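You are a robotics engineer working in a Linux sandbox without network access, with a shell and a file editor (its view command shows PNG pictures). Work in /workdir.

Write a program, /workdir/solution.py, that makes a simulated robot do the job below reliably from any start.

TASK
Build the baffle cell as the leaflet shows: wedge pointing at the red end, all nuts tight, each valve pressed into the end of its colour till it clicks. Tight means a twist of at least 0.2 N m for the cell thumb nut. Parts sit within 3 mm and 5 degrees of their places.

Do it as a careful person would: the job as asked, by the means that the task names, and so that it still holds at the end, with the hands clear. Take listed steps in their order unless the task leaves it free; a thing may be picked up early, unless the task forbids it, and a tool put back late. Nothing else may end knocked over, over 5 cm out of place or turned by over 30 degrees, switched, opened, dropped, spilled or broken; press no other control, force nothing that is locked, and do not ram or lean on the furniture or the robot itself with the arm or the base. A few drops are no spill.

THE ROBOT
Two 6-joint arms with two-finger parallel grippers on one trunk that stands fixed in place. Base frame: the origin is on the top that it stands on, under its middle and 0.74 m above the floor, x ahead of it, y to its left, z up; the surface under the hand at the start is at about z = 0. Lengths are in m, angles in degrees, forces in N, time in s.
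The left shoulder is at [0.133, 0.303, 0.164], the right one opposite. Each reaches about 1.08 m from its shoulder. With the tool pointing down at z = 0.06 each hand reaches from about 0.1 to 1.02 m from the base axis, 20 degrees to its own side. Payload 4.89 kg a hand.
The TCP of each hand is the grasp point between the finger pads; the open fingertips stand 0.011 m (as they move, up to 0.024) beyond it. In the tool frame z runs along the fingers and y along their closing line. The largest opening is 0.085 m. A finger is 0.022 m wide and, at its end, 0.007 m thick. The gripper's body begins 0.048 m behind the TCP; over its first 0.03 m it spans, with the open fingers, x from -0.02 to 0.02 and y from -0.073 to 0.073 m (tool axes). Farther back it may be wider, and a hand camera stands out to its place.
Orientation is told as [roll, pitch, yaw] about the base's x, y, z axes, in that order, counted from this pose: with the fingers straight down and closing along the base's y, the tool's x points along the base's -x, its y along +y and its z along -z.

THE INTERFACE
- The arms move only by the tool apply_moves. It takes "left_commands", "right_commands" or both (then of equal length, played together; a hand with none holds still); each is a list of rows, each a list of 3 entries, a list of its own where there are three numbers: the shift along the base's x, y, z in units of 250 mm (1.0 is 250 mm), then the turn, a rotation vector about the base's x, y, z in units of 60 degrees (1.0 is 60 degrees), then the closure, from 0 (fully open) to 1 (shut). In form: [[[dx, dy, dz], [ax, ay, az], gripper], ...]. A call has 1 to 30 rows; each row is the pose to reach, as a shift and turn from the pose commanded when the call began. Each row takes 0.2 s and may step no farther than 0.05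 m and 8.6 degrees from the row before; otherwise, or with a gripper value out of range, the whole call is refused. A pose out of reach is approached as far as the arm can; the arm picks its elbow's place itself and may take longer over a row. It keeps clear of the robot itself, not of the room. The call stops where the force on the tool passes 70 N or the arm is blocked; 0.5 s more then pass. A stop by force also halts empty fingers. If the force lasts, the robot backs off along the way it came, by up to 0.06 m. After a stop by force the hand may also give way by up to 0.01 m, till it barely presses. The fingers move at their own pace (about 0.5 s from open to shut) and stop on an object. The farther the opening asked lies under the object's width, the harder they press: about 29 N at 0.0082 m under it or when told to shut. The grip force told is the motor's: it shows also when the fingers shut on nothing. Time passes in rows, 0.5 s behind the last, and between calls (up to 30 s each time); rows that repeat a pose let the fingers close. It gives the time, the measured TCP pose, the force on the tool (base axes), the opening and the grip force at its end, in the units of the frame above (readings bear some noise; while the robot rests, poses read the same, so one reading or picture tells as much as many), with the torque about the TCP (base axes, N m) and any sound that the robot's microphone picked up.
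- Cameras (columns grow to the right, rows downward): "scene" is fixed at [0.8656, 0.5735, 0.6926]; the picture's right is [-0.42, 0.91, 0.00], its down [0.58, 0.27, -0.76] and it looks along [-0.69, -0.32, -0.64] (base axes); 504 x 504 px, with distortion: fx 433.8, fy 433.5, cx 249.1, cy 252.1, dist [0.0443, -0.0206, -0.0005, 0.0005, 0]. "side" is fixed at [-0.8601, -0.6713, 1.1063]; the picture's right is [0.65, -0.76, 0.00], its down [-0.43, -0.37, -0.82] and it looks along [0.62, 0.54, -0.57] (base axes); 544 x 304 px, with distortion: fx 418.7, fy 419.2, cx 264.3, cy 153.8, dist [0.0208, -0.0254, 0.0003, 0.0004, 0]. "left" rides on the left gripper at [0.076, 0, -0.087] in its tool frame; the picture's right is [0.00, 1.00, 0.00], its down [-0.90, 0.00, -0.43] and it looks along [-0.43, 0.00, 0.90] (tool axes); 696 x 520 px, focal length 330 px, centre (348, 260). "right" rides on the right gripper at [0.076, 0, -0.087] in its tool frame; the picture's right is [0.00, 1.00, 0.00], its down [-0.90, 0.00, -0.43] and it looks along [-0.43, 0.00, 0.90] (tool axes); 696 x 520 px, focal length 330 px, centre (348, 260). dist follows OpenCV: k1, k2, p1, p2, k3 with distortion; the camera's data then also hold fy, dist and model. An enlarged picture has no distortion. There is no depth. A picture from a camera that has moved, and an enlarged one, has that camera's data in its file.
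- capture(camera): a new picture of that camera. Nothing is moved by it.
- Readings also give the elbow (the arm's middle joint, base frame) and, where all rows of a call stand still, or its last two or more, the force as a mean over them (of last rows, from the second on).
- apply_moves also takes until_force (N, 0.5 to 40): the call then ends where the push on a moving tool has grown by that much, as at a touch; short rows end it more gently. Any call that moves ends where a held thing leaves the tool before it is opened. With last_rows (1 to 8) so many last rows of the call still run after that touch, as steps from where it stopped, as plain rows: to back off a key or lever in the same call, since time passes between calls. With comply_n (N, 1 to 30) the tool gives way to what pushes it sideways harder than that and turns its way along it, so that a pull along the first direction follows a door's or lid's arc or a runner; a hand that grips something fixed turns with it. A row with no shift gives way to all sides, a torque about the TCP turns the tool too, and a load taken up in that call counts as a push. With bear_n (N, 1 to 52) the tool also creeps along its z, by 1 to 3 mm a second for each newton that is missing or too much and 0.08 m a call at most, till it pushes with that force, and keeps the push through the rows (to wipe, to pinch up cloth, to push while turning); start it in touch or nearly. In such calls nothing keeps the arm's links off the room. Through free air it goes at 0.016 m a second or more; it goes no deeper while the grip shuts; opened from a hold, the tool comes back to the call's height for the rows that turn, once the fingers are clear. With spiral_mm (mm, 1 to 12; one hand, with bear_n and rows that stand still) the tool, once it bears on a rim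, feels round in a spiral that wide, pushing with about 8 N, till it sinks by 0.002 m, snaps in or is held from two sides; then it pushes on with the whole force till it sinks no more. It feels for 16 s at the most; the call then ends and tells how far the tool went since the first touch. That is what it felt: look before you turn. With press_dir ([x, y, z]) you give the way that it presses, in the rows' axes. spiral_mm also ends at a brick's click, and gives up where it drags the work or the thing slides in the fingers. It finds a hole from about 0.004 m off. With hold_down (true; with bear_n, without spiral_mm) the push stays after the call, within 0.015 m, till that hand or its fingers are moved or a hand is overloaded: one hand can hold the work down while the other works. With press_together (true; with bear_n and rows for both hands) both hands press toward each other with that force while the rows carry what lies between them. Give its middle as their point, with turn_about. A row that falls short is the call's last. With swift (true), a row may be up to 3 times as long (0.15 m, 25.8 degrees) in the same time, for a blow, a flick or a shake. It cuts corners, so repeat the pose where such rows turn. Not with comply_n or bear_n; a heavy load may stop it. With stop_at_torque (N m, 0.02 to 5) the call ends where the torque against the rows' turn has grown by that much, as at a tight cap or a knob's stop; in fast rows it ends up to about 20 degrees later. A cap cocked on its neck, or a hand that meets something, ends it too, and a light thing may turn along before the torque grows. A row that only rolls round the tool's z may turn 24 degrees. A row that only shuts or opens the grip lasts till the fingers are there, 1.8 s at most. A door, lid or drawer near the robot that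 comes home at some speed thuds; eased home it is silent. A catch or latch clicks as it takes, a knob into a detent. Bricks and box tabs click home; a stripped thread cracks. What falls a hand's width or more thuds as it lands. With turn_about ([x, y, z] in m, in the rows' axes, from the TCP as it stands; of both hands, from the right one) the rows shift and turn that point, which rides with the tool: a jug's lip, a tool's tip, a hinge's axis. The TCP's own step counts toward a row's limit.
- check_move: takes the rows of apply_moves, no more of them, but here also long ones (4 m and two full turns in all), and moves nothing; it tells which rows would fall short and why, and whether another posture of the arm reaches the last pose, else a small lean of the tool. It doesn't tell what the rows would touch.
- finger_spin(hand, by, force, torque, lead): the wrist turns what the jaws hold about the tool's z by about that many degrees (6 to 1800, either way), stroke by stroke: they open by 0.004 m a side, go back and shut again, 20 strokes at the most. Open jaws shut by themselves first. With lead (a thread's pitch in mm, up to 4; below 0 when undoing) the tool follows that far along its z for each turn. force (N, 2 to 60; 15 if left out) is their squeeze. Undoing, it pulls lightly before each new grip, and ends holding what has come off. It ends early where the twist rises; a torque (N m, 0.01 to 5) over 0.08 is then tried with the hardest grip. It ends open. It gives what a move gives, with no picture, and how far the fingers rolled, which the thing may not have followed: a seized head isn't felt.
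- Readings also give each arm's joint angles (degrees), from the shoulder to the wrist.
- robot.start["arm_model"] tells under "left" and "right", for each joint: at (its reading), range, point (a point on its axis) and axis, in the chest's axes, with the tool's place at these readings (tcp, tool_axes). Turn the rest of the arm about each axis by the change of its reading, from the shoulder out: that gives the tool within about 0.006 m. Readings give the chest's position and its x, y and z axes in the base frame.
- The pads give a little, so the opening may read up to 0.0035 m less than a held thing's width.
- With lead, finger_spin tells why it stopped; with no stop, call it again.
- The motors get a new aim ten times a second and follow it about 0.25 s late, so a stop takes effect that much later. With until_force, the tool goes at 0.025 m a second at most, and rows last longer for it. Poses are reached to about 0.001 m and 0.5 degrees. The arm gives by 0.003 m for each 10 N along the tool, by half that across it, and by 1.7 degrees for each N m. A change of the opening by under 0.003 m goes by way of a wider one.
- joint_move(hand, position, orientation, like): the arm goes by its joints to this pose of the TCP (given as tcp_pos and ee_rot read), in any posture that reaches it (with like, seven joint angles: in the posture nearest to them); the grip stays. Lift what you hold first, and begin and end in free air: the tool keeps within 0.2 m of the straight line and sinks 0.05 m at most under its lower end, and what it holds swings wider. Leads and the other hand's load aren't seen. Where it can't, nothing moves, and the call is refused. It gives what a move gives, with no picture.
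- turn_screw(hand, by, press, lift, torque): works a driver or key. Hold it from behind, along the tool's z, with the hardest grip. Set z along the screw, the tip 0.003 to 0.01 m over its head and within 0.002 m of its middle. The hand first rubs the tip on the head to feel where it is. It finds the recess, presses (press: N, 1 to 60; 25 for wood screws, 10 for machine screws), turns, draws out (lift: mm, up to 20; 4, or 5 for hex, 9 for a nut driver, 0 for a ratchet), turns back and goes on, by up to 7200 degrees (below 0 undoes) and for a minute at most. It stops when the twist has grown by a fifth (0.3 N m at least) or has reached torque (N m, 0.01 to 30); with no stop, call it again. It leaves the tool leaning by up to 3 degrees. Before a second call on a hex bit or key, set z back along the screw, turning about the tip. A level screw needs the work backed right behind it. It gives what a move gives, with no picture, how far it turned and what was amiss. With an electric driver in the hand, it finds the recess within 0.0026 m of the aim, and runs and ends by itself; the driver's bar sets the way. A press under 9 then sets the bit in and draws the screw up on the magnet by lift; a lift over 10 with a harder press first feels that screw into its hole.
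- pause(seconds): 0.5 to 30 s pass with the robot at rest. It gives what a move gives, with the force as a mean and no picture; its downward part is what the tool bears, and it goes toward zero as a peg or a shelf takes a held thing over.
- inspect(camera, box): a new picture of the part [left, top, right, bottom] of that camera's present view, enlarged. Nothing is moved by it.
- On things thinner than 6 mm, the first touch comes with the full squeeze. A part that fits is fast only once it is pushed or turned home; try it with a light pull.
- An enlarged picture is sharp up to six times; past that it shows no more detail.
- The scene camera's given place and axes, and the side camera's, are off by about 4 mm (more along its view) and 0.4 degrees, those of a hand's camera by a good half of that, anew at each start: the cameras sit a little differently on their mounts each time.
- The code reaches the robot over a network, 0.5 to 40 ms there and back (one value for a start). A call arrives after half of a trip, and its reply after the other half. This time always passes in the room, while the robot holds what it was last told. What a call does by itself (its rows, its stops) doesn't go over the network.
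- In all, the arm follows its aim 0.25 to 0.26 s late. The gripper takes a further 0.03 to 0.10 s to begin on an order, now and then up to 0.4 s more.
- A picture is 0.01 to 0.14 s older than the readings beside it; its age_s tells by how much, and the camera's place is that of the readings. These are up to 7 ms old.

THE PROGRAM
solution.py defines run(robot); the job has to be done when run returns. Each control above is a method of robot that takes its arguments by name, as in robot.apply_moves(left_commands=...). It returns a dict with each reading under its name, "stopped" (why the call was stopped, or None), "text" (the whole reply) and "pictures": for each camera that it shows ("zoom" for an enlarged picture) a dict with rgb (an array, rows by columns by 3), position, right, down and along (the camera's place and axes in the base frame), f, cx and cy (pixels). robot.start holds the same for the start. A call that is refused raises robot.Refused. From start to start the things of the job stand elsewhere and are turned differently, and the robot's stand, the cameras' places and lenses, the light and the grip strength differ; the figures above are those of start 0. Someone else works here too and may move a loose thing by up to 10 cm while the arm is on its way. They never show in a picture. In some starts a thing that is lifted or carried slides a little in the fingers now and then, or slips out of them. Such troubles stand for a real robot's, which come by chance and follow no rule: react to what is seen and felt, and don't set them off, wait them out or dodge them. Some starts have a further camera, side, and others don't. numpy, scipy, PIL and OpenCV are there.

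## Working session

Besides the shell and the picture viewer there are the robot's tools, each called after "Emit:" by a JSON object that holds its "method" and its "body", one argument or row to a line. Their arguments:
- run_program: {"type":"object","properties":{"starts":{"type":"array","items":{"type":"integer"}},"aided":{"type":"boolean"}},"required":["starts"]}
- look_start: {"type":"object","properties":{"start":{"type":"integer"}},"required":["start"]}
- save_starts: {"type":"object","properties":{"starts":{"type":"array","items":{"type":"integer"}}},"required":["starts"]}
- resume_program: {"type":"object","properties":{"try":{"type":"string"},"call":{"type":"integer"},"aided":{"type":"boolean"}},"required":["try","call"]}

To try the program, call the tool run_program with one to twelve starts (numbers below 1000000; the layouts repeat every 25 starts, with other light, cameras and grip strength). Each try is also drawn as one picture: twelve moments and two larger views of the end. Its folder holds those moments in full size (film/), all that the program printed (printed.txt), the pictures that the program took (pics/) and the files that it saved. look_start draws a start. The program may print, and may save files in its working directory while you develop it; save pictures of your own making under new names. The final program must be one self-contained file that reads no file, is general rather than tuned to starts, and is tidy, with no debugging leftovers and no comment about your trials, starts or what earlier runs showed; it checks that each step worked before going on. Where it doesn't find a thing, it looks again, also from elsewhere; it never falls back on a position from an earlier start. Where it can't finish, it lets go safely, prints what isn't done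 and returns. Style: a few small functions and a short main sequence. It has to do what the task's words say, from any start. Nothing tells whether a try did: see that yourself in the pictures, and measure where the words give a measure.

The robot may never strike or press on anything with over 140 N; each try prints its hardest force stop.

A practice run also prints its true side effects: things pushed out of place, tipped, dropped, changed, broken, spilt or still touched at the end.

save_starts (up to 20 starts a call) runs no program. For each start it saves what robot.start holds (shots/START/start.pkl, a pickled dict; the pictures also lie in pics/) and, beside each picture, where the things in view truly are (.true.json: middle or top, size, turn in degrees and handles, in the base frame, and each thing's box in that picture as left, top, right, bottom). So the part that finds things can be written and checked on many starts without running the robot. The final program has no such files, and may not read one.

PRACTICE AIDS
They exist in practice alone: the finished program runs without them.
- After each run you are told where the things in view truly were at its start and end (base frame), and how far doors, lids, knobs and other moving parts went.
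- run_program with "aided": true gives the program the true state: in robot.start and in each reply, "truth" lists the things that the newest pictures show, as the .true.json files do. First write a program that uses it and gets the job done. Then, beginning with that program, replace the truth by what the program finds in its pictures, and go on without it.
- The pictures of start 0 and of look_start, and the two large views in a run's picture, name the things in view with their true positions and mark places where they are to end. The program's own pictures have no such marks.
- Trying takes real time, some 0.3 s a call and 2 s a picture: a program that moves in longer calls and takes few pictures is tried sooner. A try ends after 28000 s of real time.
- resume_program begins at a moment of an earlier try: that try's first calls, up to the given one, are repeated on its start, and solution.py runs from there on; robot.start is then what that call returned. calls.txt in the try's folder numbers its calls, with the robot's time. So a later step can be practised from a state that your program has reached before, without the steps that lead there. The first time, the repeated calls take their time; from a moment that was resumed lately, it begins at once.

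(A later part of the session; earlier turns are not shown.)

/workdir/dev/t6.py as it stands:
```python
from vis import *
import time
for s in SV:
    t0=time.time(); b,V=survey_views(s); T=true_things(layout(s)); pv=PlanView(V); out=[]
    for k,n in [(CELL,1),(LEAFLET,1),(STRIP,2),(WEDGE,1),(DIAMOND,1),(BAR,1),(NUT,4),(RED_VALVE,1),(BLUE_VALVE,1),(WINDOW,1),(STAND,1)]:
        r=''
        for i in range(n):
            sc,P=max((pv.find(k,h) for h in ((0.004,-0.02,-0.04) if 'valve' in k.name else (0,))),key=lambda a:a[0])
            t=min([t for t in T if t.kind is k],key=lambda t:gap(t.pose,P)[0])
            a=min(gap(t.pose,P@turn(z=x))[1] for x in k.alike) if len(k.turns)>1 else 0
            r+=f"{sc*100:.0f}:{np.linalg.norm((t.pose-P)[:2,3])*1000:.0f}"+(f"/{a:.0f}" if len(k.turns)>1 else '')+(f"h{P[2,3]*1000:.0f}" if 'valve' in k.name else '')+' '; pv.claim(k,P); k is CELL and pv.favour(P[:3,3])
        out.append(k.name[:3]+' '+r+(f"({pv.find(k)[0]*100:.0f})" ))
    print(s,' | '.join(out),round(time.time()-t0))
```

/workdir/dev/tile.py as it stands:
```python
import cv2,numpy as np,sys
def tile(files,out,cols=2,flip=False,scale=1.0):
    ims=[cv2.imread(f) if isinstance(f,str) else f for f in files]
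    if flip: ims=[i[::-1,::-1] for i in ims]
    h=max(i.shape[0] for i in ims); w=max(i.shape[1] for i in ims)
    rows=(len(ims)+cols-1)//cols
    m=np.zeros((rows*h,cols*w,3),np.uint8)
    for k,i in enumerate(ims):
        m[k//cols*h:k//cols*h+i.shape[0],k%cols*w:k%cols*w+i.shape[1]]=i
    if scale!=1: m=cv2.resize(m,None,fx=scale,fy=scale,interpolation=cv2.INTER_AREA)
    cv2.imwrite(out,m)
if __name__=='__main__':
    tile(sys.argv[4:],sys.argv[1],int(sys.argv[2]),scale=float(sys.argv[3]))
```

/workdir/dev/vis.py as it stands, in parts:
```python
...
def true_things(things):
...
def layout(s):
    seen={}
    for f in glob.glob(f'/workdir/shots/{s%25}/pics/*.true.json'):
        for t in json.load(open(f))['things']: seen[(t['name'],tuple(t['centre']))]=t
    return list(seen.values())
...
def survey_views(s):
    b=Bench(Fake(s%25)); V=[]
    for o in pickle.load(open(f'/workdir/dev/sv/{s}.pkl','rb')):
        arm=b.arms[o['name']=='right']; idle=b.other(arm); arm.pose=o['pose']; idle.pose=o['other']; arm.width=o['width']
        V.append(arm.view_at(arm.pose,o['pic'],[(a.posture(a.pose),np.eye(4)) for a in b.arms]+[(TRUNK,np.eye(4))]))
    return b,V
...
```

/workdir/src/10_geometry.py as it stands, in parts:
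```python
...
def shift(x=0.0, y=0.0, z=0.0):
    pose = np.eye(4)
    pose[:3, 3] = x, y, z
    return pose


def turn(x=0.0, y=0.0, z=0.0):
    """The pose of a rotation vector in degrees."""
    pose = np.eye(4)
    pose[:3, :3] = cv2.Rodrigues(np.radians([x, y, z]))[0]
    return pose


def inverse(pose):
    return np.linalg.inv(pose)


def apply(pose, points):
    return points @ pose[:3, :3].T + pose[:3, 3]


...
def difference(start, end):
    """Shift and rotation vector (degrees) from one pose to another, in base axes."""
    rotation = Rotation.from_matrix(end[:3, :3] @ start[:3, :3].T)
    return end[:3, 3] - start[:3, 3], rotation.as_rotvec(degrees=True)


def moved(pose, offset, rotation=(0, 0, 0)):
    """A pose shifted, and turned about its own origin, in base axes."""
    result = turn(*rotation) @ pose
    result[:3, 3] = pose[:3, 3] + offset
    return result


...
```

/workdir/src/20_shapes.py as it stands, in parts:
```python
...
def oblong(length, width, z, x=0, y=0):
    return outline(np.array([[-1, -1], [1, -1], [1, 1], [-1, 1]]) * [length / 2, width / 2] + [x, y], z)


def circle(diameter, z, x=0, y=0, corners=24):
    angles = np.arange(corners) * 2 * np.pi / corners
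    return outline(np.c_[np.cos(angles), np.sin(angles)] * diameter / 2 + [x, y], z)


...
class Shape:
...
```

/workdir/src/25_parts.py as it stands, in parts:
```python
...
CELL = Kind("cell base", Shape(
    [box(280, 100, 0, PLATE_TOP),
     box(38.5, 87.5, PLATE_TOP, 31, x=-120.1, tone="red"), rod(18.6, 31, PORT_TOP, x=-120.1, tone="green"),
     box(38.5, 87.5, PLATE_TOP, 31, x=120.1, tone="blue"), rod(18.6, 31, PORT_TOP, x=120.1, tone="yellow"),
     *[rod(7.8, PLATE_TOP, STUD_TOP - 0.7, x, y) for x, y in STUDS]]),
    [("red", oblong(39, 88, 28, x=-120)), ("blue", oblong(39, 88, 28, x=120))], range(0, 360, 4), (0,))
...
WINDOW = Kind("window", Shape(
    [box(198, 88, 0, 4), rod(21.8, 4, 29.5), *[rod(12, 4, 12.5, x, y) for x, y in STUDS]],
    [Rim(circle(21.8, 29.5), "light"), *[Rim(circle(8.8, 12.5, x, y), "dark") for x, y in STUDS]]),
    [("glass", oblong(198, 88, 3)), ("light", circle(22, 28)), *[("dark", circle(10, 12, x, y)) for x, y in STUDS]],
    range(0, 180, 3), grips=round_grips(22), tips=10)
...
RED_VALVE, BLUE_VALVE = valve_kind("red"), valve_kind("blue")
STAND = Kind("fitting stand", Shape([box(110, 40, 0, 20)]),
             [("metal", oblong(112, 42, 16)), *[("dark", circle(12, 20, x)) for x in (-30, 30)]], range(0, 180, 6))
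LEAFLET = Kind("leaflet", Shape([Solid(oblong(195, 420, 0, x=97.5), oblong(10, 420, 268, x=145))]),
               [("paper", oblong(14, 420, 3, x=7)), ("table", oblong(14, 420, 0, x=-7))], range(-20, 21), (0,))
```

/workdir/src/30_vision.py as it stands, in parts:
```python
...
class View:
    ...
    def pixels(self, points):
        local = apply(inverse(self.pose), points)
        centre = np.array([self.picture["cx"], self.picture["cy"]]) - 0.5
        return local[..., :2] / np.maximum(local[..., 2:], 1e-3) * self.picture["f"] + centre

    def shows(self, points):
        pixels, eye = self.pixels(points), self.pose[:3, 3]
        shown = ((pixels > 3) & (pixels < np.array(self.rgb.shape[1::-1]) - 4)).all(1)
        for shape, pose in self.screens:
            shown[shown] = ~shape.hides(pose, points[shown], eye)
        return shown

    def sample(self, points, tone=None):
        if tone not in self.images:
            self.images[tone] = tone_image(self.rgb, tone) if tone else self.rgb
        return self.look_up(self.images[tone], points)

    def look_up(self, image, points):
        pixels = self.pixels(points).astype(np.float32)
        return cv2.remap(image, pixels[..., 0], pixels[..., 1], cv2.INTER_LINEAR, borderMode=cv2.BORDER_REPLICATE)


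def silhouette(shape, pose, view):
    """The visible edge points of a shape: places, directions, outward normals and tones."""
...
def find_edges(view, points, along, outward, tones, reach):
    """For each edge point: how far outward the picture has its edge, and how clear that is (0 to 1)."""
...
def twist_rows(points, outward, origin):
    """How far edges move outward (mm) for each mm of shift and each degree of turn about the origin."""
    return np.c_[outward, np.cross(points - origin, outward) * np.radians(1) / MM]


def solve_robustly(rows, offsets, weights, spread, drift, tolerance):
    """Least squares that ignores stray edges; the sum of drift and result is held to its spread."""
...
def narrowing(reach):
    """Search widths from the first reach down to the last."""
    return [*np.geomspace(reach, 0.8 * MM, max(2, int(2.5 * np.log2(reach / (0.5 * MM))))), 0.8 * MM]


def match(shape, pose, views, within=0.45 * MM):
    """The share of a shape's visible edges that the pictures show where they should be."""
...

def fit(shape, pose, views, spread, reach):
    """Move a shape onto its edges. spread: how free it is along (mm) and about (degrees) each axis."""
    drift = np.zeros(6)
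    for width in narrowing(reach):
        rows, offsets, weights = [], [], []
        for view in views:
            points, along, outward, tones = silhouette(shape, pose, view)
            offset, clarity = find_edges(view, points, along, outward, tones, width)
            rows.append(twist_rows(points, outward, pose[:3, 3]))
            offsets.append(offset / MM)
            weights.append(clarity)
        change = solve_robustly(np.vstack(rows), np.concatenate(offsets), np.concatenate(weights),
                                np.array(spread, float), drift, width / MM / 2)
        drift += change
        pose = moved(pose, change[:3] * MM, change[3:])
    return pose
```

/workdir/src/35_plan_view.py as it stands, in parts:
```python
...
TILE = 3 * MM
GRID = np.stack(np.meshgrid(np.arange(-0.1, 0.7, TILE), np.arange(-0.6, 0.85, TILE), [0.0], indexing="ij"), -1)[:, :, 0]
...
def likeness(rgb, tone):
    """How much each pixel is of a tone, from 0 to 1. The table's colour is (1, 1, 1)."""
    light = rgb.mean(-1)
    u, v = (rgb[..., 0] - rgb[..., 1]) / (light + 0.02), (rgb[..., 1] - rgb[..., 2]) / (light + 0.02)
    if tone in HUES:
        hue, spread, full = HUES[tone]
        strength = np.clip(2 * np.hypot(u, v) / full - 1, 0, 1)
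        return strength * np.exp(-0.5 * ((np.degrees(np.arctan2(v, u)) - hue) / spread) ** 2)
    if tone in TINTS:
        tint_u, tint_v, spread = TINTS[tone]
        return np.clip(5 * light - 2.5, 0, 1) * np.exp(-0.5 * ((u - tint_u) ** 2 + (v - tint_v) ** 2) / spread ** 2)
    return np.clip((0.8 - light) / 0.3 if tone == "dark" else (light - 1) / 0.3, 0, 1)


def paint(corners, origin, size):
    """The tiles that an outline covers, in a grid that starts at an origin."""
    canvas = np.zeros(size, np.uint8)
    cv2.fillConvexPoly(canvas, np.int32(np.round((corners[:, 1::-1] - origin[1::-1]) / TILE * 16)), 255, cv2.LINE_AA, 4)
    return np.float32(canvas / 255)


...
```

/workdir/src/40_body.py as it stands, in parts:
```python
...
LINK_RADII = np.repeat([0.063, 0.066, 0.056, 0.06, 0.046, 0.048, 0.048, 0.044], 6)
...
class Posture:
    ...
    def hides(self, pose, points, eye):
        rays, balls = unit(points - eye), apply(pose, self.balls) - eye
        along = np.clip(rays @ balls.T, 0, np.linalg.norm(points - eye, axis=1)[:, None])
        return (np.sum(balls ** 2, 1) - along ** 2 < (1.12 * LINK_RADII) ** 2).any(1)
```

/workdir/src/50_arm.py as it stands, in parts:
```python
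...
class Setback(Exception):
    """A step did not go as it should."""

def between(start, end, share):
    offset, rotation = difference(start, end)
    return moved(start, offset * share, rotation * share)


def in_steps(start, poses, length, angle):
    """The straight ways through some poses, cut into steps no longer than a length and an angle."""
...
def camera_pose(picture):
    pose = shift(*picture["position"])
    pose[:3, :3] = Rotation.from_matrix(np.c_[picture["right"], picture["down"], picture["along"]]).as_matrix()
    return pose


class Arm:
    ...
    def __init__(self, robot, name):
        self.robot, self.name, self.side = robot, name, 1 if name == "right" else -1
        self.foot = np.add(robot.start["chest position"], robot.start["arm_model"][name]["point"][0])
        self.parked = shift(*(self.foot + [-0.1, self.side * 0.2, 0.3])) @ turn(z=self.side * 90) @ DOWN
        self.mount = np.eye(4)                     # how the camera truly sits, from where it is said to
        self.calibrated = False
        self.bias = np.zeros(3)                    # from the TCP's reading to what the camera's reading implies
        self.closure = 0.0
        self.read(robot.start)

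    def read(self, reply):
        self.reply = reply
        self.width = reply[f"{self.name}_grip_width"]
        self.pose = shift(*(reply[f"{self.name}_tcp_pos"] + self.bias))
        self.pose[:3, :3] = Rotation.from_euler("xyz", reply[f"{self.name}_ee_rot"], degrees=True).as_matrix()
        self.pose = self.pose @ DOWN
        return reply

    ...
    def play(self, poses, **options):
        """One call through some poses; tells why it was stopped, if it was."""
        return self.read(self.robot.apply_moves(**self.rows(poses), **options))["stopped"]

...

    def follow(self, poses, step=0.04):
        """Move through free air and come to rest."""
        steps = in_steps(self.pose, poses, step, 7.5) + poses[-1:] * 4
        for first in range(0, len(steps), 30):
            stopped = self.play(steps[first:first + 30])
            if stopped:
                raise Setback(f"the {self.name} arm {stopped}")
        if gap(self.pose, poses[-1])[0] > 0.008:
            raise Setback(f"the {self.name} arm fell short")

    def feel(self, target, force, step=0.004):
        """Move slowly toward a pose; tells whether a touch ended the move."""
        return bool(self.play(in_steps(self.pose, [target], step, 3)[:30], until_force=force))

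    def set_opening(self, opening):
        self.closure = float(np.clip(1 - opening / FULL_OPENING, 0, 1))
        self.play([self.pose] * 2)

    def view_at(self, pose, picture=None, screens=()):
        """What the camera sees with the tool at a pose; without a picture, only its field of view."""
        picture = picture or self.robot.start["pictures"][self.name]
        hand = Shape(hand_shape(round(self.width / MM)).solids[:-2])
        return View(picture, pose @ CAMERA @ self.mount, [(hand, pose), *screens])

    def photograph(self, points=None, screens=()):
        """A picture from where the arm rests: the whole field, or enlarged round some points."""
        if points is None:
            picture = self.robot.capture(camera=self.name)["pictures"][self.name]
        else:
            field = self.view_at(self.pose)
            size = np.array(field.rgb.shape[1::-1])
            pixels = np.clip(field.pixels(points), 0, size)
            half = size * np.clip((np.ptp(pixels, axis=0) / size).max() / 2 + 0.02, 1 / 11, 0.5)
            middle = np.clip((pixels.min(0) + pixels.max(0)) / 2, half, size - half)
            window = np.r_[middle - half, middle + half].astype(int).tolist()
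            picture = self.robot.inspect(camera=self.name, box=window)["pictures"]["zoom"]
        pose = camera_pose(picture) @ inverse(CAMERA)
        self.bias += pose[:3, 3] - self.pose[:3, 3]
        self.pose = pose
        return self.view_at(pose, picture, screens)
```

View /workdir/dev/a.png

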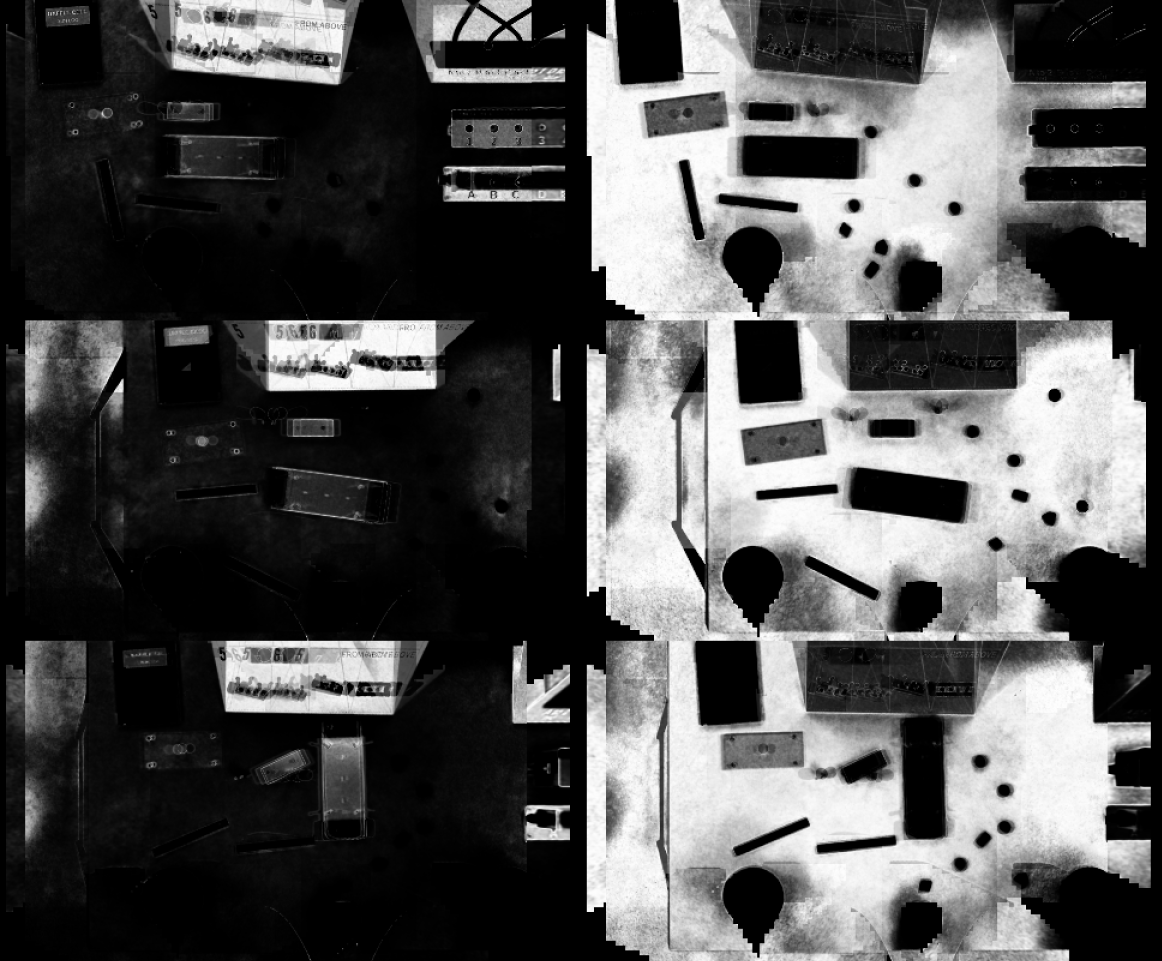

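```bash
cd /workdir; python3 - <<'E'
p='src/35_plan_view.py'; s=open(p).read()
a=s.index('def paint('); 
s=s[:a]+'''def paint(corners, size, grown=0):
    """The pixels that the hull of some corners covers."""
    canvas = np.zeros(size, np.uint8)
    cv2.fillConvexPoly(canvas, cv2.convexHull(np.int32(np.round(corners * 16))), 1, shift=4)
    return cv2.dilate(canvas, cv2.getStructuringElement(cv2.MORPH_ELLIPSE, (2 * grown + 1, 2 * grown + 1)))


def stencil(corners):
    """A filter that tells how much more lies within an outline than round it."""
    half = int(np.abs(corners[:, :2]).max() / TILE) + 5
    size, fine = 2 * half + 1, (corners[:, 1::-1] / TILE + half) * 3 + 1
    inside, wider = (cv2.resize(np.float32(paint(fine, (3 * size, 3 * size), grown)), (size, size),
                                interpolation=cv2.INTER_AREA) for grown in (0, 9))
    return inside / inside.sum() - 1.4 * (wider - inside) / (wider - inside).sum()


class PlanView:
    """The table from above, pieced together from some views."""

    def __init__(self, views):
        self.views, self.weights, self.colours, self.maps = views, [], [], {}
        coarse = GRID[2::4, 2::4]
        for view in views:
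            shown = np.uint8(view.shows(coarse.reshape(-1, 3))).reshape(coarse.shape[:2])
            shown = cv2.resize(shown, GRID.shape[1::-1], interpolation=cv2.INTER_NEAREST)
            steepness = view.pose[2, 3] / np.linalg.norm(GRID - view.pose[:3, 3], axis=-1)
            weight = np.float32(cv2.erode(shown, np.ones((3, 3))) * steepness ** 3)
            self.weights.append(weight)
            self.colours.append(view.rgb / np.median(view.sample(GRID)[weight > 0.4], 0))
        self.interest = np.clip(0.4 + 2 * cv2.GaussianBlur(self.map("table", 0), (0, 0), 0.03 / TILE), 0, 1)

    def map(self, tone, height):
        if (tone, height) not in self.maps:
            total = sum(weight * view.look_up(likeness(colours, tone), GRID + height * UP)
                        for view, colours, weight in zip(self.views, self.colours, self.weights))
            self.maps[tone, height] = total / (sum(self.weights) + 1e-3)
        return self.maps[tone, height]

    def claim(self, kind, pose):
        """Paint over a known thing, so that it is not found again."""
        self.maps = {}
        for (view, colours), solid in itertools.product(zip(self.views, self.colours), kind.shape.solids):
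            corners = apply(pose, solid.corners)
            if solid.tone and apply(inverse(view.pose), corners)[:, 2].min() > 0.02:
                colours[paint(view.pixels(corners), colours.shape[:2], 3) > 0] = 1

    def favour(self, place):
        """Think less of what lies far from a place."""
        self.interest *= np.clip(2 - np.linalg.norm(GRID - place, axis=-1) / 0.45, 0, 1)

    def find(self, kind, height):
        """How likely the likeliest pose is for a kind of thing with its underside at a height, and that pose."""
        best = -1, None
        for angle in kind.turns:
            pose = shift(z=height) @ turn(z=angle)
            scores = np.mean([cv2.filter2D(self.map(tone, round(height + corners[0, 2], 3)) * self.interest, -1,
                                           stencil(apply(pose, corners)), borderType=cv2.BORDER_REPLICATE)
                              for tone, corners in kind.marks], 0)
            place = np.unravel_index(scores.argmax(), scores.shape)
            if scores[place] > best[0]:
                best = scores[place], moved(pose, GRID[place])
        return best
'''
open(p,'w').write(s)
p='src/25_parts.py'; s=open(p).read()
s=s.replace("oblong(10, 420, 268, x=145))])","oblong(10, 420, 268, x=145), \"edge\")])")
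open(p,'w').write(s)
p='dev/t6.py'; s=open(p).read()
s=s.replace("pv.find(k)[0]","pv.find(k,0.004*('valve' in k.name))[0]")
open(p,'w').write(s)
E
cd dev; python3 t6.py
```

```text
100 cel 49:2/1 (16) | lea 7:3/0 (6) | spa 69:2/1 67:3/1 (34) | wed 74:3/123 (21) | dia 79:0/3 (5) | bar 69:1/8 (3) | thu 73:1 70:2 65:1 49:2 (9) | red 71:2h4 (25) | blu 70:1h4 (27) | win 44:2/2 (44) | fit 37:2/2 (37) 31
101 cel 43:3/1 (17) | lea 11:5/0 (6) | spa 79:1/1 62:4/1 (29) | wed 68:2/3 (18) | dia 76:2/1 (4) | bar 72:3/1 (2) | thu 72:1 70:2 66:2 64:2 (10) | red 76:2h4 (22) | blu 71:17h-40 (24) | win 51:3/0 (51) | fit 64:2/0 (64) 24
104 cel 39:2/2 (15) | lea 15:5/0 (1) | spa 80:2/1 55:2/0 (38) | wed 75:2/1 (14) | dia 75:2/9 (1) | bar 70:3/3 (1) | thu 64:3 64:2 64:4 52:2 (2) | red 57:8h-20 (16) | blu 50:2h4 (10) | win 38:3/1 (38) | fit 55:4/0 (55) 20
106 cel 45:2/1 (15) | lea 9:4/0 (1) | spa 74:4/1 43:4/2 (36) | wed 69:3/123 (17) | dia 70:1/4 (0) | bar 69:2/2 (0) | thu 68:3 67:1 61:4 53:3 (0) | red 73:4h4 (23) | blu 43:22h-20 (36) | win 44:2/1 (44) | fit 59:2/0 (59) 20
107 cel 46:2/1 (15) | lea 15:4/0 (1) | spa 79:1/2 69:2/1 (35) | wed 74:3/124 (16) | dia 76:3/1 (0) | bar 76:3/4 (1) | thu 70:2 69:2 67:3 65:3 (1) | red 67:17h-40 (23) | blu 72:2h4 (35) | win 41:2/1 (41) | fit 59:3/2 (59) 20
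108 cel 45:1/0 (17) | lea 6:5/0 (6) | spa 73:2/0 65:4/1 (33) | wed 80:3/124 (17) | dia 77:4/5 (5) | bar 69:2/6 (1) | thu 71:3 71:1 66:2 65:3 (9) | red 69:2h4 (24) | blu 62:3h4 (23) | win 38:1/1 (38) | fit 52:1/0 (52) 21
111 cel 41:2/1 (13) | lea 11:3/0 (0) | spa 76:1/0 64:0/1 (32) | wed 68:4/119 (14) | dia 74:1/10 (0) | bar 75:1/6 (1) | thu 72:1 70:1 70:1 69:1 (7) | red 64:1h4 (13) | blu 68:1h4 (10) | win 44:2/0 (44) | fit 37:2/1 (37) 21
113 cel 45:2/1 (15) | lea 9:6/0 (0) | spa 80:2/0 62:2/2 (34) | wed 73:4/130 (17) | dia 75:1/3 (1) | bar 75:1/7 (1) | thu 78:2 72:1 72:2 70:0 (10) | red 66:1h4 (12) | blu 68:3h4 (9) | win 38:2/1 (38) | fit 36:9/24 (36) 22
118 cel 40:2/2 (15) | lea 11:7/0 (0) | spa 74:2/1 46:1/2 (31) | wed 68:2/124 (18) | dia 71:2/3 (3) | bar 59:3/2 (2) | thu 67:2 66:4 64:2 53:4 (2) | red 70:2h4 (20) | blu 64:2h4 (33) | win 41:3/0 (41) | fit 57:1/0 (57) 25
120 cel 34:1/2 (17) | lea 16:19/0 (3) | spa 69:1/1 48:13/1 (27) | wed 65:2/11 (17) | dia 66:0/6 (3) | bar 68:3/1 (1) | thu 68:0 67:0 65:1 64:2 (8) | red 67:2h4 (20) | blu 65:2h4 (17) | win 47:1/0 (47) | fit 62:2/0 (62) 28
122 cel 39:2/1 (14) | lea 6:3/0 (1) | spa 72:0/0 63:3/1 (28) | wed 74:3/8 (21) | dia 71:4/6 (0) | bar 64:2/2 (2) | thu 66:2 65:1 64:1 62:1 (15) | red 57:1h4 (15) | blu 62:1h4 (43) | win 40:1/1 (40) | fit 50:2/2 (50) 22
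123 cel 46:3/2 (15) | lea 14:7/0 (0) | spa 76:2/1 55:3/1 (32) | wed 71:2/6 (17) | dia 69:2/4 (1) | bar 67:2/7 (1) | thu 69:1 68:1 64:3 59:1 (0) | red 71:2h4 (17) | blu 66:3h4 (36) | win 43:4/0 (43) | fit 58:2/0 (58) 21
```

```bash
cd /workdir/dev; cat > t7.py <<'E'
from vis import *
ims=[]
for s in (106,122,113,120):
    b,V=survey_views(s); T=true_things(layout(s)); pv=PlanView(V)
    for k in (CELL,LEAFLET):
        P=pv.find(k,0)[1]; pv.claim(k,P); k is CELL and pv.favour(P[:3,3])
    ims.append(np.uint8(255*np.clip(np.stack([pv.map('blue',0.056),pv.map('dark',0.007),pv.map('metal',0.016)],-1)*pv.interest[...,None],0,1))[::-1,::-1].copy())
tile(ims,'a.png',2,scale=1.6)
E
python3 t7.py
```

```text
(no output)
```

View /workdir/dev/a.png

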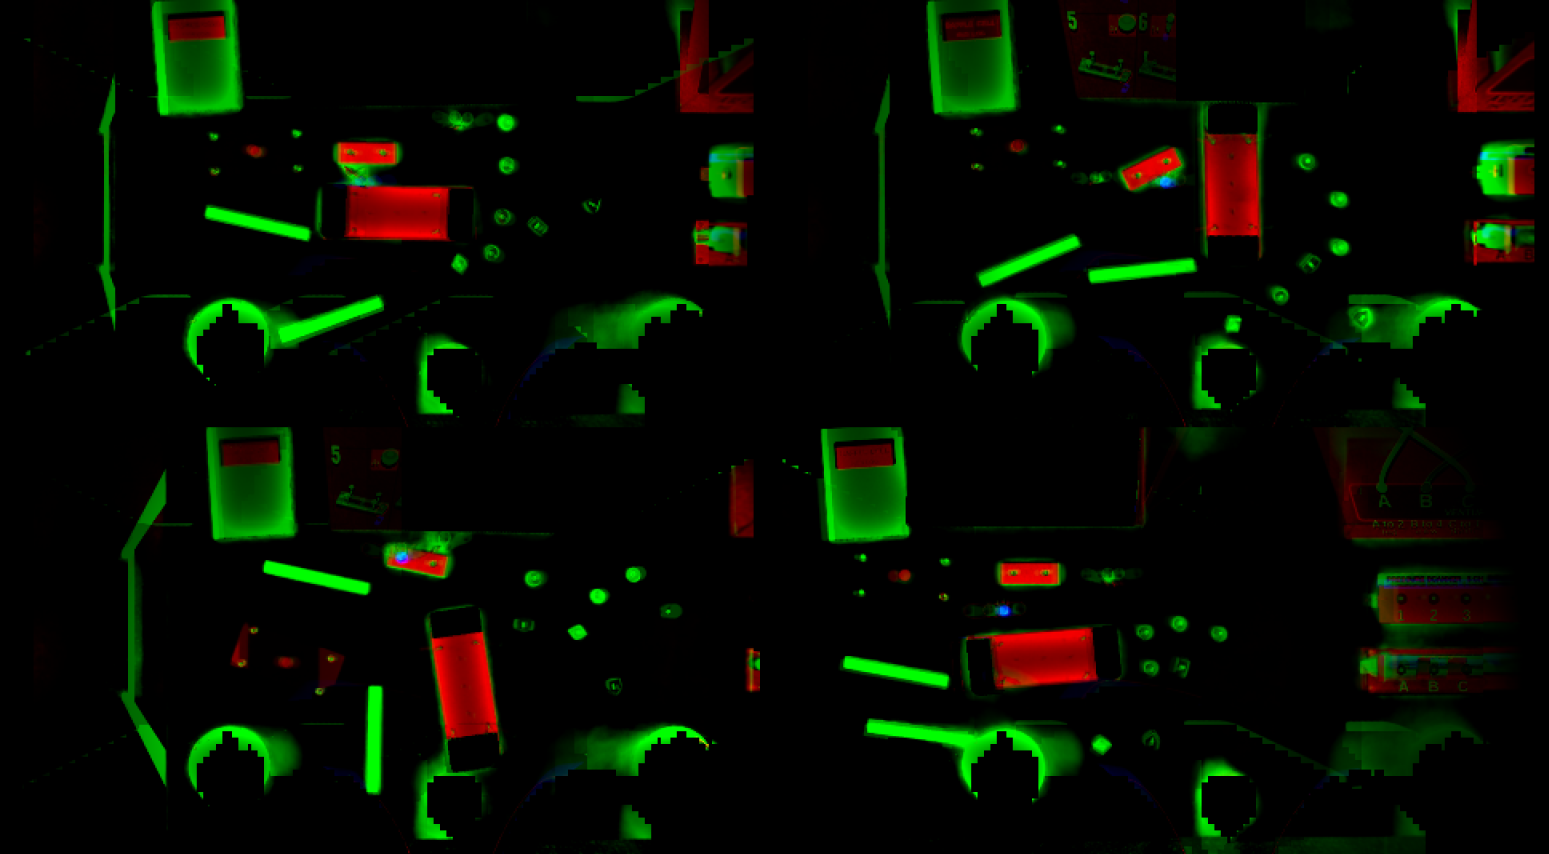

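```bash
cd /workdir; python3 - <<'E'
p='src/35_plan_view.py'; s=open(p).read()
s=s.replace('np.clip((0.8 - light) / 0.3 if','np.clip((0.74 - light) / 0.26 if')
s=s.replace("np.clip(2 - np.linalg.norm(GRID - place, axis=-1) / 0.45, 0, 1)","np.clip((0.8 - np.linalg.norm(GRID - place, axis=-1)) / 0.38, 0, 1)")
s=s.replace('''            if solid.tone and apply(inverse(view.pose), corners)[:, 2].min() > 0.02:
''','''            if solid.tone and apply(inverse(view.pose), corners)[:, 2].min() > 0:
''')
open(p,'w').write(s)
p='src/40_body.py'; s=open(p).read()
s=s.replace("(1.12 * LINK_RADII)","(1.25 * LINK_RADII)")
open(p,'w').write(s)
p='src/25_parts.py'; s=open(p).read()
s=s.replace('''Shape([box(110, 40, 0, 20)]),
             [("metal", oblong(112, 42, 16)), *[("dark", circle(12, 20, x)) for x in (-30, 30)]], range(0, 180, 6))''','''Shape([box(110, 40, 0, 20)]), [("metal", oblong(112, 42, 16))], range(0, 180, 5))''')
open(p,'w').write(s)
p='dev/t6.py'; s=open(p).read()
s=s.replace('''(f"({pv.find(k,0.004*('valve' in k.name))[0]*100:.0f})" )''','''(f"({pv.find(k,0.004*('valve' in k.name))[0]*100:.0f})" if k not in (CELL,WINDOW,STAND) else '')''')
open(p,'w').write(s)
E
cd dev; python3 - <<'E'
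from vis import *
D=[]
for s in range(25):
    T=true_things(layout(s)); c=[t for t in T if t.kind is CELL][0]
    D.append(max(gap(t.pose,c.pose)[0] for t in T))
print(np.sort(D))
E
python3 t6.py
```

```text
[0.324 0.333 0.341 0.351 0.357 0.36  0.364 0.366 0.373 0.376 0.378 0.383 0.384 0.384 0.385 0.386 0.4   0.404 0.404 0.405 0.405 0.407 0.407 0.426 0.435]
100 cel 49:2/1  | lea 6:3/0 (3) | spa 74:3/1 74:2/1 (31) | wed 74:3/123 (21) | dia 79:0/3 (2) | bar 69:1/8 (0) | thu 73:1 70:2 65:1 49:2 (7) | red 71:2h4 (23) | blu 70:1h4 (18) | win 44:2/2  | fit 54:2/2  15
101 cel 43:3/1  | lea 10:5/0 (4) | spa 81:1/1 70:4/1 (27) | wed 68:2/3 (18) | dia 78:2/1 (1) | bar 72:3/1 (2) | thu 72:1 70:2 66:2 64:2 (8) | red 76:2h4 (20) | blu 71:17h-40 (19) | win 50:3/0  | fit 70:2/0  12
104 cel 39:2/2  | lea 15:5/0 (0) | spa 81:2/1 63:2/0 (32) | wed 75:2/1 (14) | dia 75:2/9 (1) | bar 70:3/3 (1) | thu 64:3 64:2 61:4 51:2 (2) | red 57:8h-20 (16) | blu 50:2h4 (4) | win 38:3/1  | fit 74:4/0  10
106 cel 45:2/1  | lea 9:4/0 (0) | spa 75:4/1 55:4/2 (33) | wed 69:3/123 (17) | dia 70:1/4 (0) | bar 69:2/2 (0) | thu 68:3 67:1 61:4 53:3 (0) | red 73:4h4 (19) | blu 43:22h-20 (29) | win 42:3/1  | fit 68:2/0  10
107 cel 46:2/1  | lea 15:4/0 (0) | spa 80:1/2 73:2/1 (33) | wed 74:3/124 (16) | dia 76:3/1 (0) | bar 76:3/4 (1) | thu 70:2 69:2 67:3 65:3 (1) | red 67:17h-40 (20) | blu 72:2h4 (27) | win 40:2/1  | fit 72:3/1  10
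108 cel 45:1/0  | lea 6:5/0 (4) | spa 79:2/0 70:4/1 (30) | wed 80:3/124 (17) | dia 77:4/5 (2) | bar 69:2/6 (1) | thu 71:3 71:1 66:2 65:3 (7) | red 69:2h4 (23) | blu 62:3h4 (19) | win 38:1/1  | fit 63:3/0  10
111 cel 41:2/1  | lea 11:3/0 (0) | spa 76:1/0 69:0/1 (31) | wed 69:4/119 (14) | dia 74:1/10 (0) | bar 75:1/6 (1) | thu 72:1 70:1 70:1 68:1 (6) | red 64:1h4 (12) | blu 68:1h4 (8) | win 41:2/0  | fit 55:2/2  12
113 cel 45:2/1  | lea 9:6/0 (0) | spa 82:2/0 67:2/2 (27) | wed 73:4/130 (17) | dia 75:1/3 (1) | bar 75:1/7 (1) | thu 78:2 72:1 72:2 70:0 (9) | red 66:1h4 (12) | blu 68:3h4 (7) | win 38:2/1  | fit 48:3/2  11
118 cel 40:2/2  | lea 11:7/0 (0) | spa 75:2/1 58:3/2 (29) | wed 68:2/124 (18) | dia 71:2/3 (3) | bar 59:3/2 (2) | thu 67:2 66:4 64:2 53:4 (2) | red 70:2h4 (17) | blu 64:2h4 (26) | win 40:2/0  | fit 71:1/0  10
120 cel 34:1/2  | lea 16:19/0 (1) | spa 71:1/1 53:10/1 (24) | wed 65:2/11 (17) | dia 66:0/6 (1) | bar 68:3/1 (1) | thu 68:0 67:0 65:1 64:2 (5) | red 67:2h4 (18) | blu 65:2h4 (12) | win 46:1/0  | fit 70:2/0  11
122 cel 39:2/1  | lea 6:3/0 (1) | spa 74:0/0 63:3/2 (23) | wed 73:3/8 (21) | dia 71:4/6 (0) | bar 64:2/2 (0) | thu 66:2 65:1 64:1 62:1 (1) | red 57:1h4 (13) | blu 62:1h4 (39) | win 39:1/1  | fit 66:1/1  11
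123 cel 46:3/2  | lea 14:7/0 (0) | spa 77:2/1 62:4/1 (29) | wed 71:2/6 (17) | dia 69:2/4 (1) | bar 67:2/7 (1) | thu 69:1 68:1 64:3 59:1 (0) | red 71:2h4 (14) | blu 66:3h4 (28) | win 41:4/0  | fit 70:2/0  11
```

```bash
cd /workdir; python3 - <<'E'
p='src/25_parts.py'; s=open(p).read()
s=s.replace('''[("paper", oblong(14, 420, 3, x=7)), ("table", oblong(14, 420, 0, x=-7))]''','''[("paper", oblong(14, 420, 3, x=7))]''')
open(p,'w').write(s)

p='src/30_vision.py'; s=open(p).read()
a=s.index('def fit(')
s=s[:a]+'''def fit(shape, pose, views, spread, reach, camera_spread=(0,) * 6):
    """Move a shape onto its edges, which lie within a reach of it.

    spread: how free it is along (mm) and about (degrees) each axis. With a camera_spread the views'
    cameras are moved too, all alike in their own axes.
    """
    drift = np.zeros(12)
    for width in narrowing(reach):
        rows, offsets, weights = [], [], []
        for view in views:
            points, along, outward, tones = silhouette(shape, pose, view)
            offset, clarity = find_edges(view, points, along, outward, tones, width)
            rows.append(np.c_[twist_rows(points, outward, pose[:3, 3]),
                              -twist_rows(apply(inverse(view.pose), points), outward @ view.pose[:3, :3], 0)])
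            offsets.append(offset / MM)
            weights.append(clarity)
        change = solve_robustly(np.vstack(rows), np.concatenate(offsets), np.concatenate(weights),
                                np.r_[spread, camera_spread], drift, width / MM / 2)
        drift += change
        pose = moved(pose, change[:3] * MM, change[3:6])
        for view in views:
            view.pose = view.pose @ moved(np.eye(4), change[6:9] * MM, change[9:])
    return pose


def best_fit(shape, guesses, views, spread, reach):
    return max((fit(shape, guess, views, spread, reach) for guess in guesses), key=lambda pose: match(shape, pose, views))
'''
open(p,'w').write(s)

p='src/50_arm.py'; s=open(p).read()
s=s.replace('''def between(''','''class Lost(Setback):
    """A thing is not where it was last seen."""


def between(''')
s=s.replace('''        self.closure = 0.0
''','''        self.closure = 0.0
        self.held, self.load = None, None          # the thing in the hand and its pose in the tool's frame
''')
a=s.index('    def follow(')
b=s.index('    def view_at(')
s=s[:a]+'''    def follow(self, poses, step=0.04):
        """Move through free air and come to rest."""
        steps = in_steps(self.pose, poses, step, 7.5) + poses[-1:] * 4
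        for first in range(0, len(steps), 30):
            stopped = self.play(steps[first:first + 30])
            if stopped:
                raise Setback(f"the {self.name} arm {stopped}")
        if gap(self.pose, poses[-1])[0] > 0.008:
            raise Setback(f"the {self.name} arm fell short")

    def aim(self, target):
        """Go to a pose, and correct what the arm leaves over until it is right from above."""
        self.follow([target], step=0.02)
        for _ in range(5):
            offset, rotation = difference(self.pose, target)
            if np.hypot(*offset[:2]) < 0.35 * MM and abs(rotation[2]) < 0.25:
                break
            self.follow([target])

    def feel(self, target, force):
        """Move slowly toward a pose; tells whether a touch ended the move."""
        steps = in_steps(self.pose, [target], 0.003, 3) + [target] * 3
        return bool(self.play(steps[-30:], until_force=force))

    def set_opening(self, opening):
        self.closure = float(np.clip(1 - opening / FULL_OPENING, 0, 1))
        self.play([self.pose] * 2)

'''+s[b:]
s=s.replace('''        pose = camera_pose(picture) @ inverse(CAMERA)
        self.bias += pose[:3, 3] - self.pose[:3, 3]
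        self.pose = pose
        return self.view_at(pose, picture, screens)''','''        pose = camera_pose(picture) @ inverse(CAMERA)
        self.bias += pose[:3, 3] - self.pose[:3, 3]
        self.pose = pose
        return self.view_at(pose, picture, screens)''')
open(p,'w').write(s)
E
cat src/50_arm.py | sed -n 25,75p; cat runs/010_start100/pics/011_right.json; python3 - <<'E'
import pickle,numpy as np
g=pickle.load(open('/workdir/dev/geo2.pkl','rb'))
print([x['tag'] for x in g])
print({k:v for k,v in g[0].items() if k not in('rgb',)})
E
```

```text
def camera_pose(picture):
    pose = shift(*picture["position"])
    pose[:3, :3] = Rotation.from_matrix(np.c_[picture["right"], picture["down"], picture["along"]]).as_matrix()
    return pose


class Arm:
    """One arm with its gripper and camera. Its poses are told in the frame of its camera's readings."""

    def __init__(self, robot, name):
        self.robot, self.name, self.side = robot, name, 1 if name == "right" else -1
        self.foot = np.add(robot.start["chest position"], robot.start["arm_model"][name]["point"][0])
        self.parked = shift(*(self.foot + [-0.1, self.side * 0.2, 0.3])) @ turn(z=self.side * 90) @ DOWN
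        self.mount = np.eye(4)                     # how the camera truly sits, from where it is said to
        self.calibrated = False
        self.bias = np.zeros(3)                    # from the TCP's reading to what the camera's reading implies
        self.closure = 0.0
        self.held, self.load = None, None          # the thing in the hand and its pose in the tool's frame
        self.read(robot.start)

    def read(self, reply):
        self.reply = reply
        self.width = reply[f"{self.name}_grip_width"]
        self.pose = shift(*(reply[f"{self.name}_tcp_pos"] + self.bias))
        self.pose[:3, :3] = Rotation.from_euler("xyz", reply[f"{self.name}_ee_rot"], degrees=True).as_matrix()
        self.pose = self.pose @ DOWN
        return reply

    def posture(self, pose):
        return Posture(self.foot, self.side, pose)

    def rows(self, poses):
        rows, last = [], np.zeros(3)
        for pose in poses:
            offset, rotation = difference(self.pose, pose)
            last = min(rotation, rotation - 360 * unit(rotation), key=lambda r: np.linalg.norm(r - last))
            rows.append([(offset / 0.25).tolist(), (last / 60).tolist(), float(self.closure)])
        return {f"{self.name}_commands": rows}

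    def play(self, poses, **options):
        """One call through some poses; tells why it was stopped, if it was."""
        return self.read(self.robot.apply_moves(**self.rows(poses), **options))["stopped"]

    def reaches(self, poses):
        """Ask the robot whether it can follow some poses from where it stands."""
        poses = poses if len(poses) <= 30 else [poses[i] for i in np.linspace(0, len(poses) - 1, 30).astype(int)]
        try:
            return "fall short" not in self.robot.check_move(**self.rows(poses))["text"]
        except self.robot.Refused:
            return False

{"position": [0.3304, -0.3747, 0.4481], "right": [-1.0, 0.0051, 0.0035], "down": [0.0061, 0.9052, 0.4251], "along": [-0.0009, 0.4251, -0.9052], "f": 330.1, "cx": 348.0, "cy": 260.0, "age_s": 0.046}['baseend', 'baseend', 'baseend', 'baseend', 'baseend', 'baseend', 'baseend', 'baseend', 'keys', 'keys', 'keys', 'stand', 'stand', 'pole', 'pole', 'baseend', 'baseend', 'baseend', 'baseend', 'baseend', 'baseend', 'baseend', 'window', 'window', 'window', 'window', 'window']
{'position': array([0.2754, 0.0054, 0.205 ]), 'right': array([1.7e-03, 1.0e+00, 2.0e-04]), 'down': array([ 0.9027, -0.0016,  0.4301]), 'along': array([ 4.301e-01, -5.000e-04, -9.027e-01]), 'f': 903.6, 'cx': 342.5, 'cy': 500.8, 'age_s': 0.048, 'tag': 'baseend', 'hand': 'right', 'read': {'stopped': None, 'time': 8.4, 'left_tcp_pos': [0.4009, 0.5974, 0.3279], 'left_ee_rot': [0.0, 0.0, 0.0], 'left_ft_force': [0.2, 0.1, 0.2], 'left_mean force': [0.27, -0.06, 0.06], 'left_ft_torque': [-0.01, 0.01, -0.02], 'left_grip_width': 0.0853, 'left_grasp_force': 0.1, 'left_joint angles': [-47.9, -18.1, 0.0, 107.8, 89.7, 90.0, -47.9], 'left_elbow': [-0.0222, 0.3189, 0.5666], 'right_tcp_pos': [0.3514, 0.0045, 0.1177], 'right_ee_rot': [0.0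, 0.0, 0.0], 'right_ft_force': [0.1, -0.6, 0.7], 'right_mean force': [0.07, 0.17, 0.09], 'right_ft_torque': [0.02, 0.03, 0.01], 'right_grip_width': 0.0851, 'right_grasp_force': 0.1, 'right_joint angles': [40.5, 10.1, 0.0, 114.5, 124.7, 90.0, 40.4], 'right_elbow': [0.112, -0.3684, 0.5816], 'chest position': [-0.0002, -0.0, 0.1641], 'chest axes': [[1.0, 0.0, 0.0], [0.0, 1.0, 0.0], [0.0, 0.0, 1.0]]}}
```

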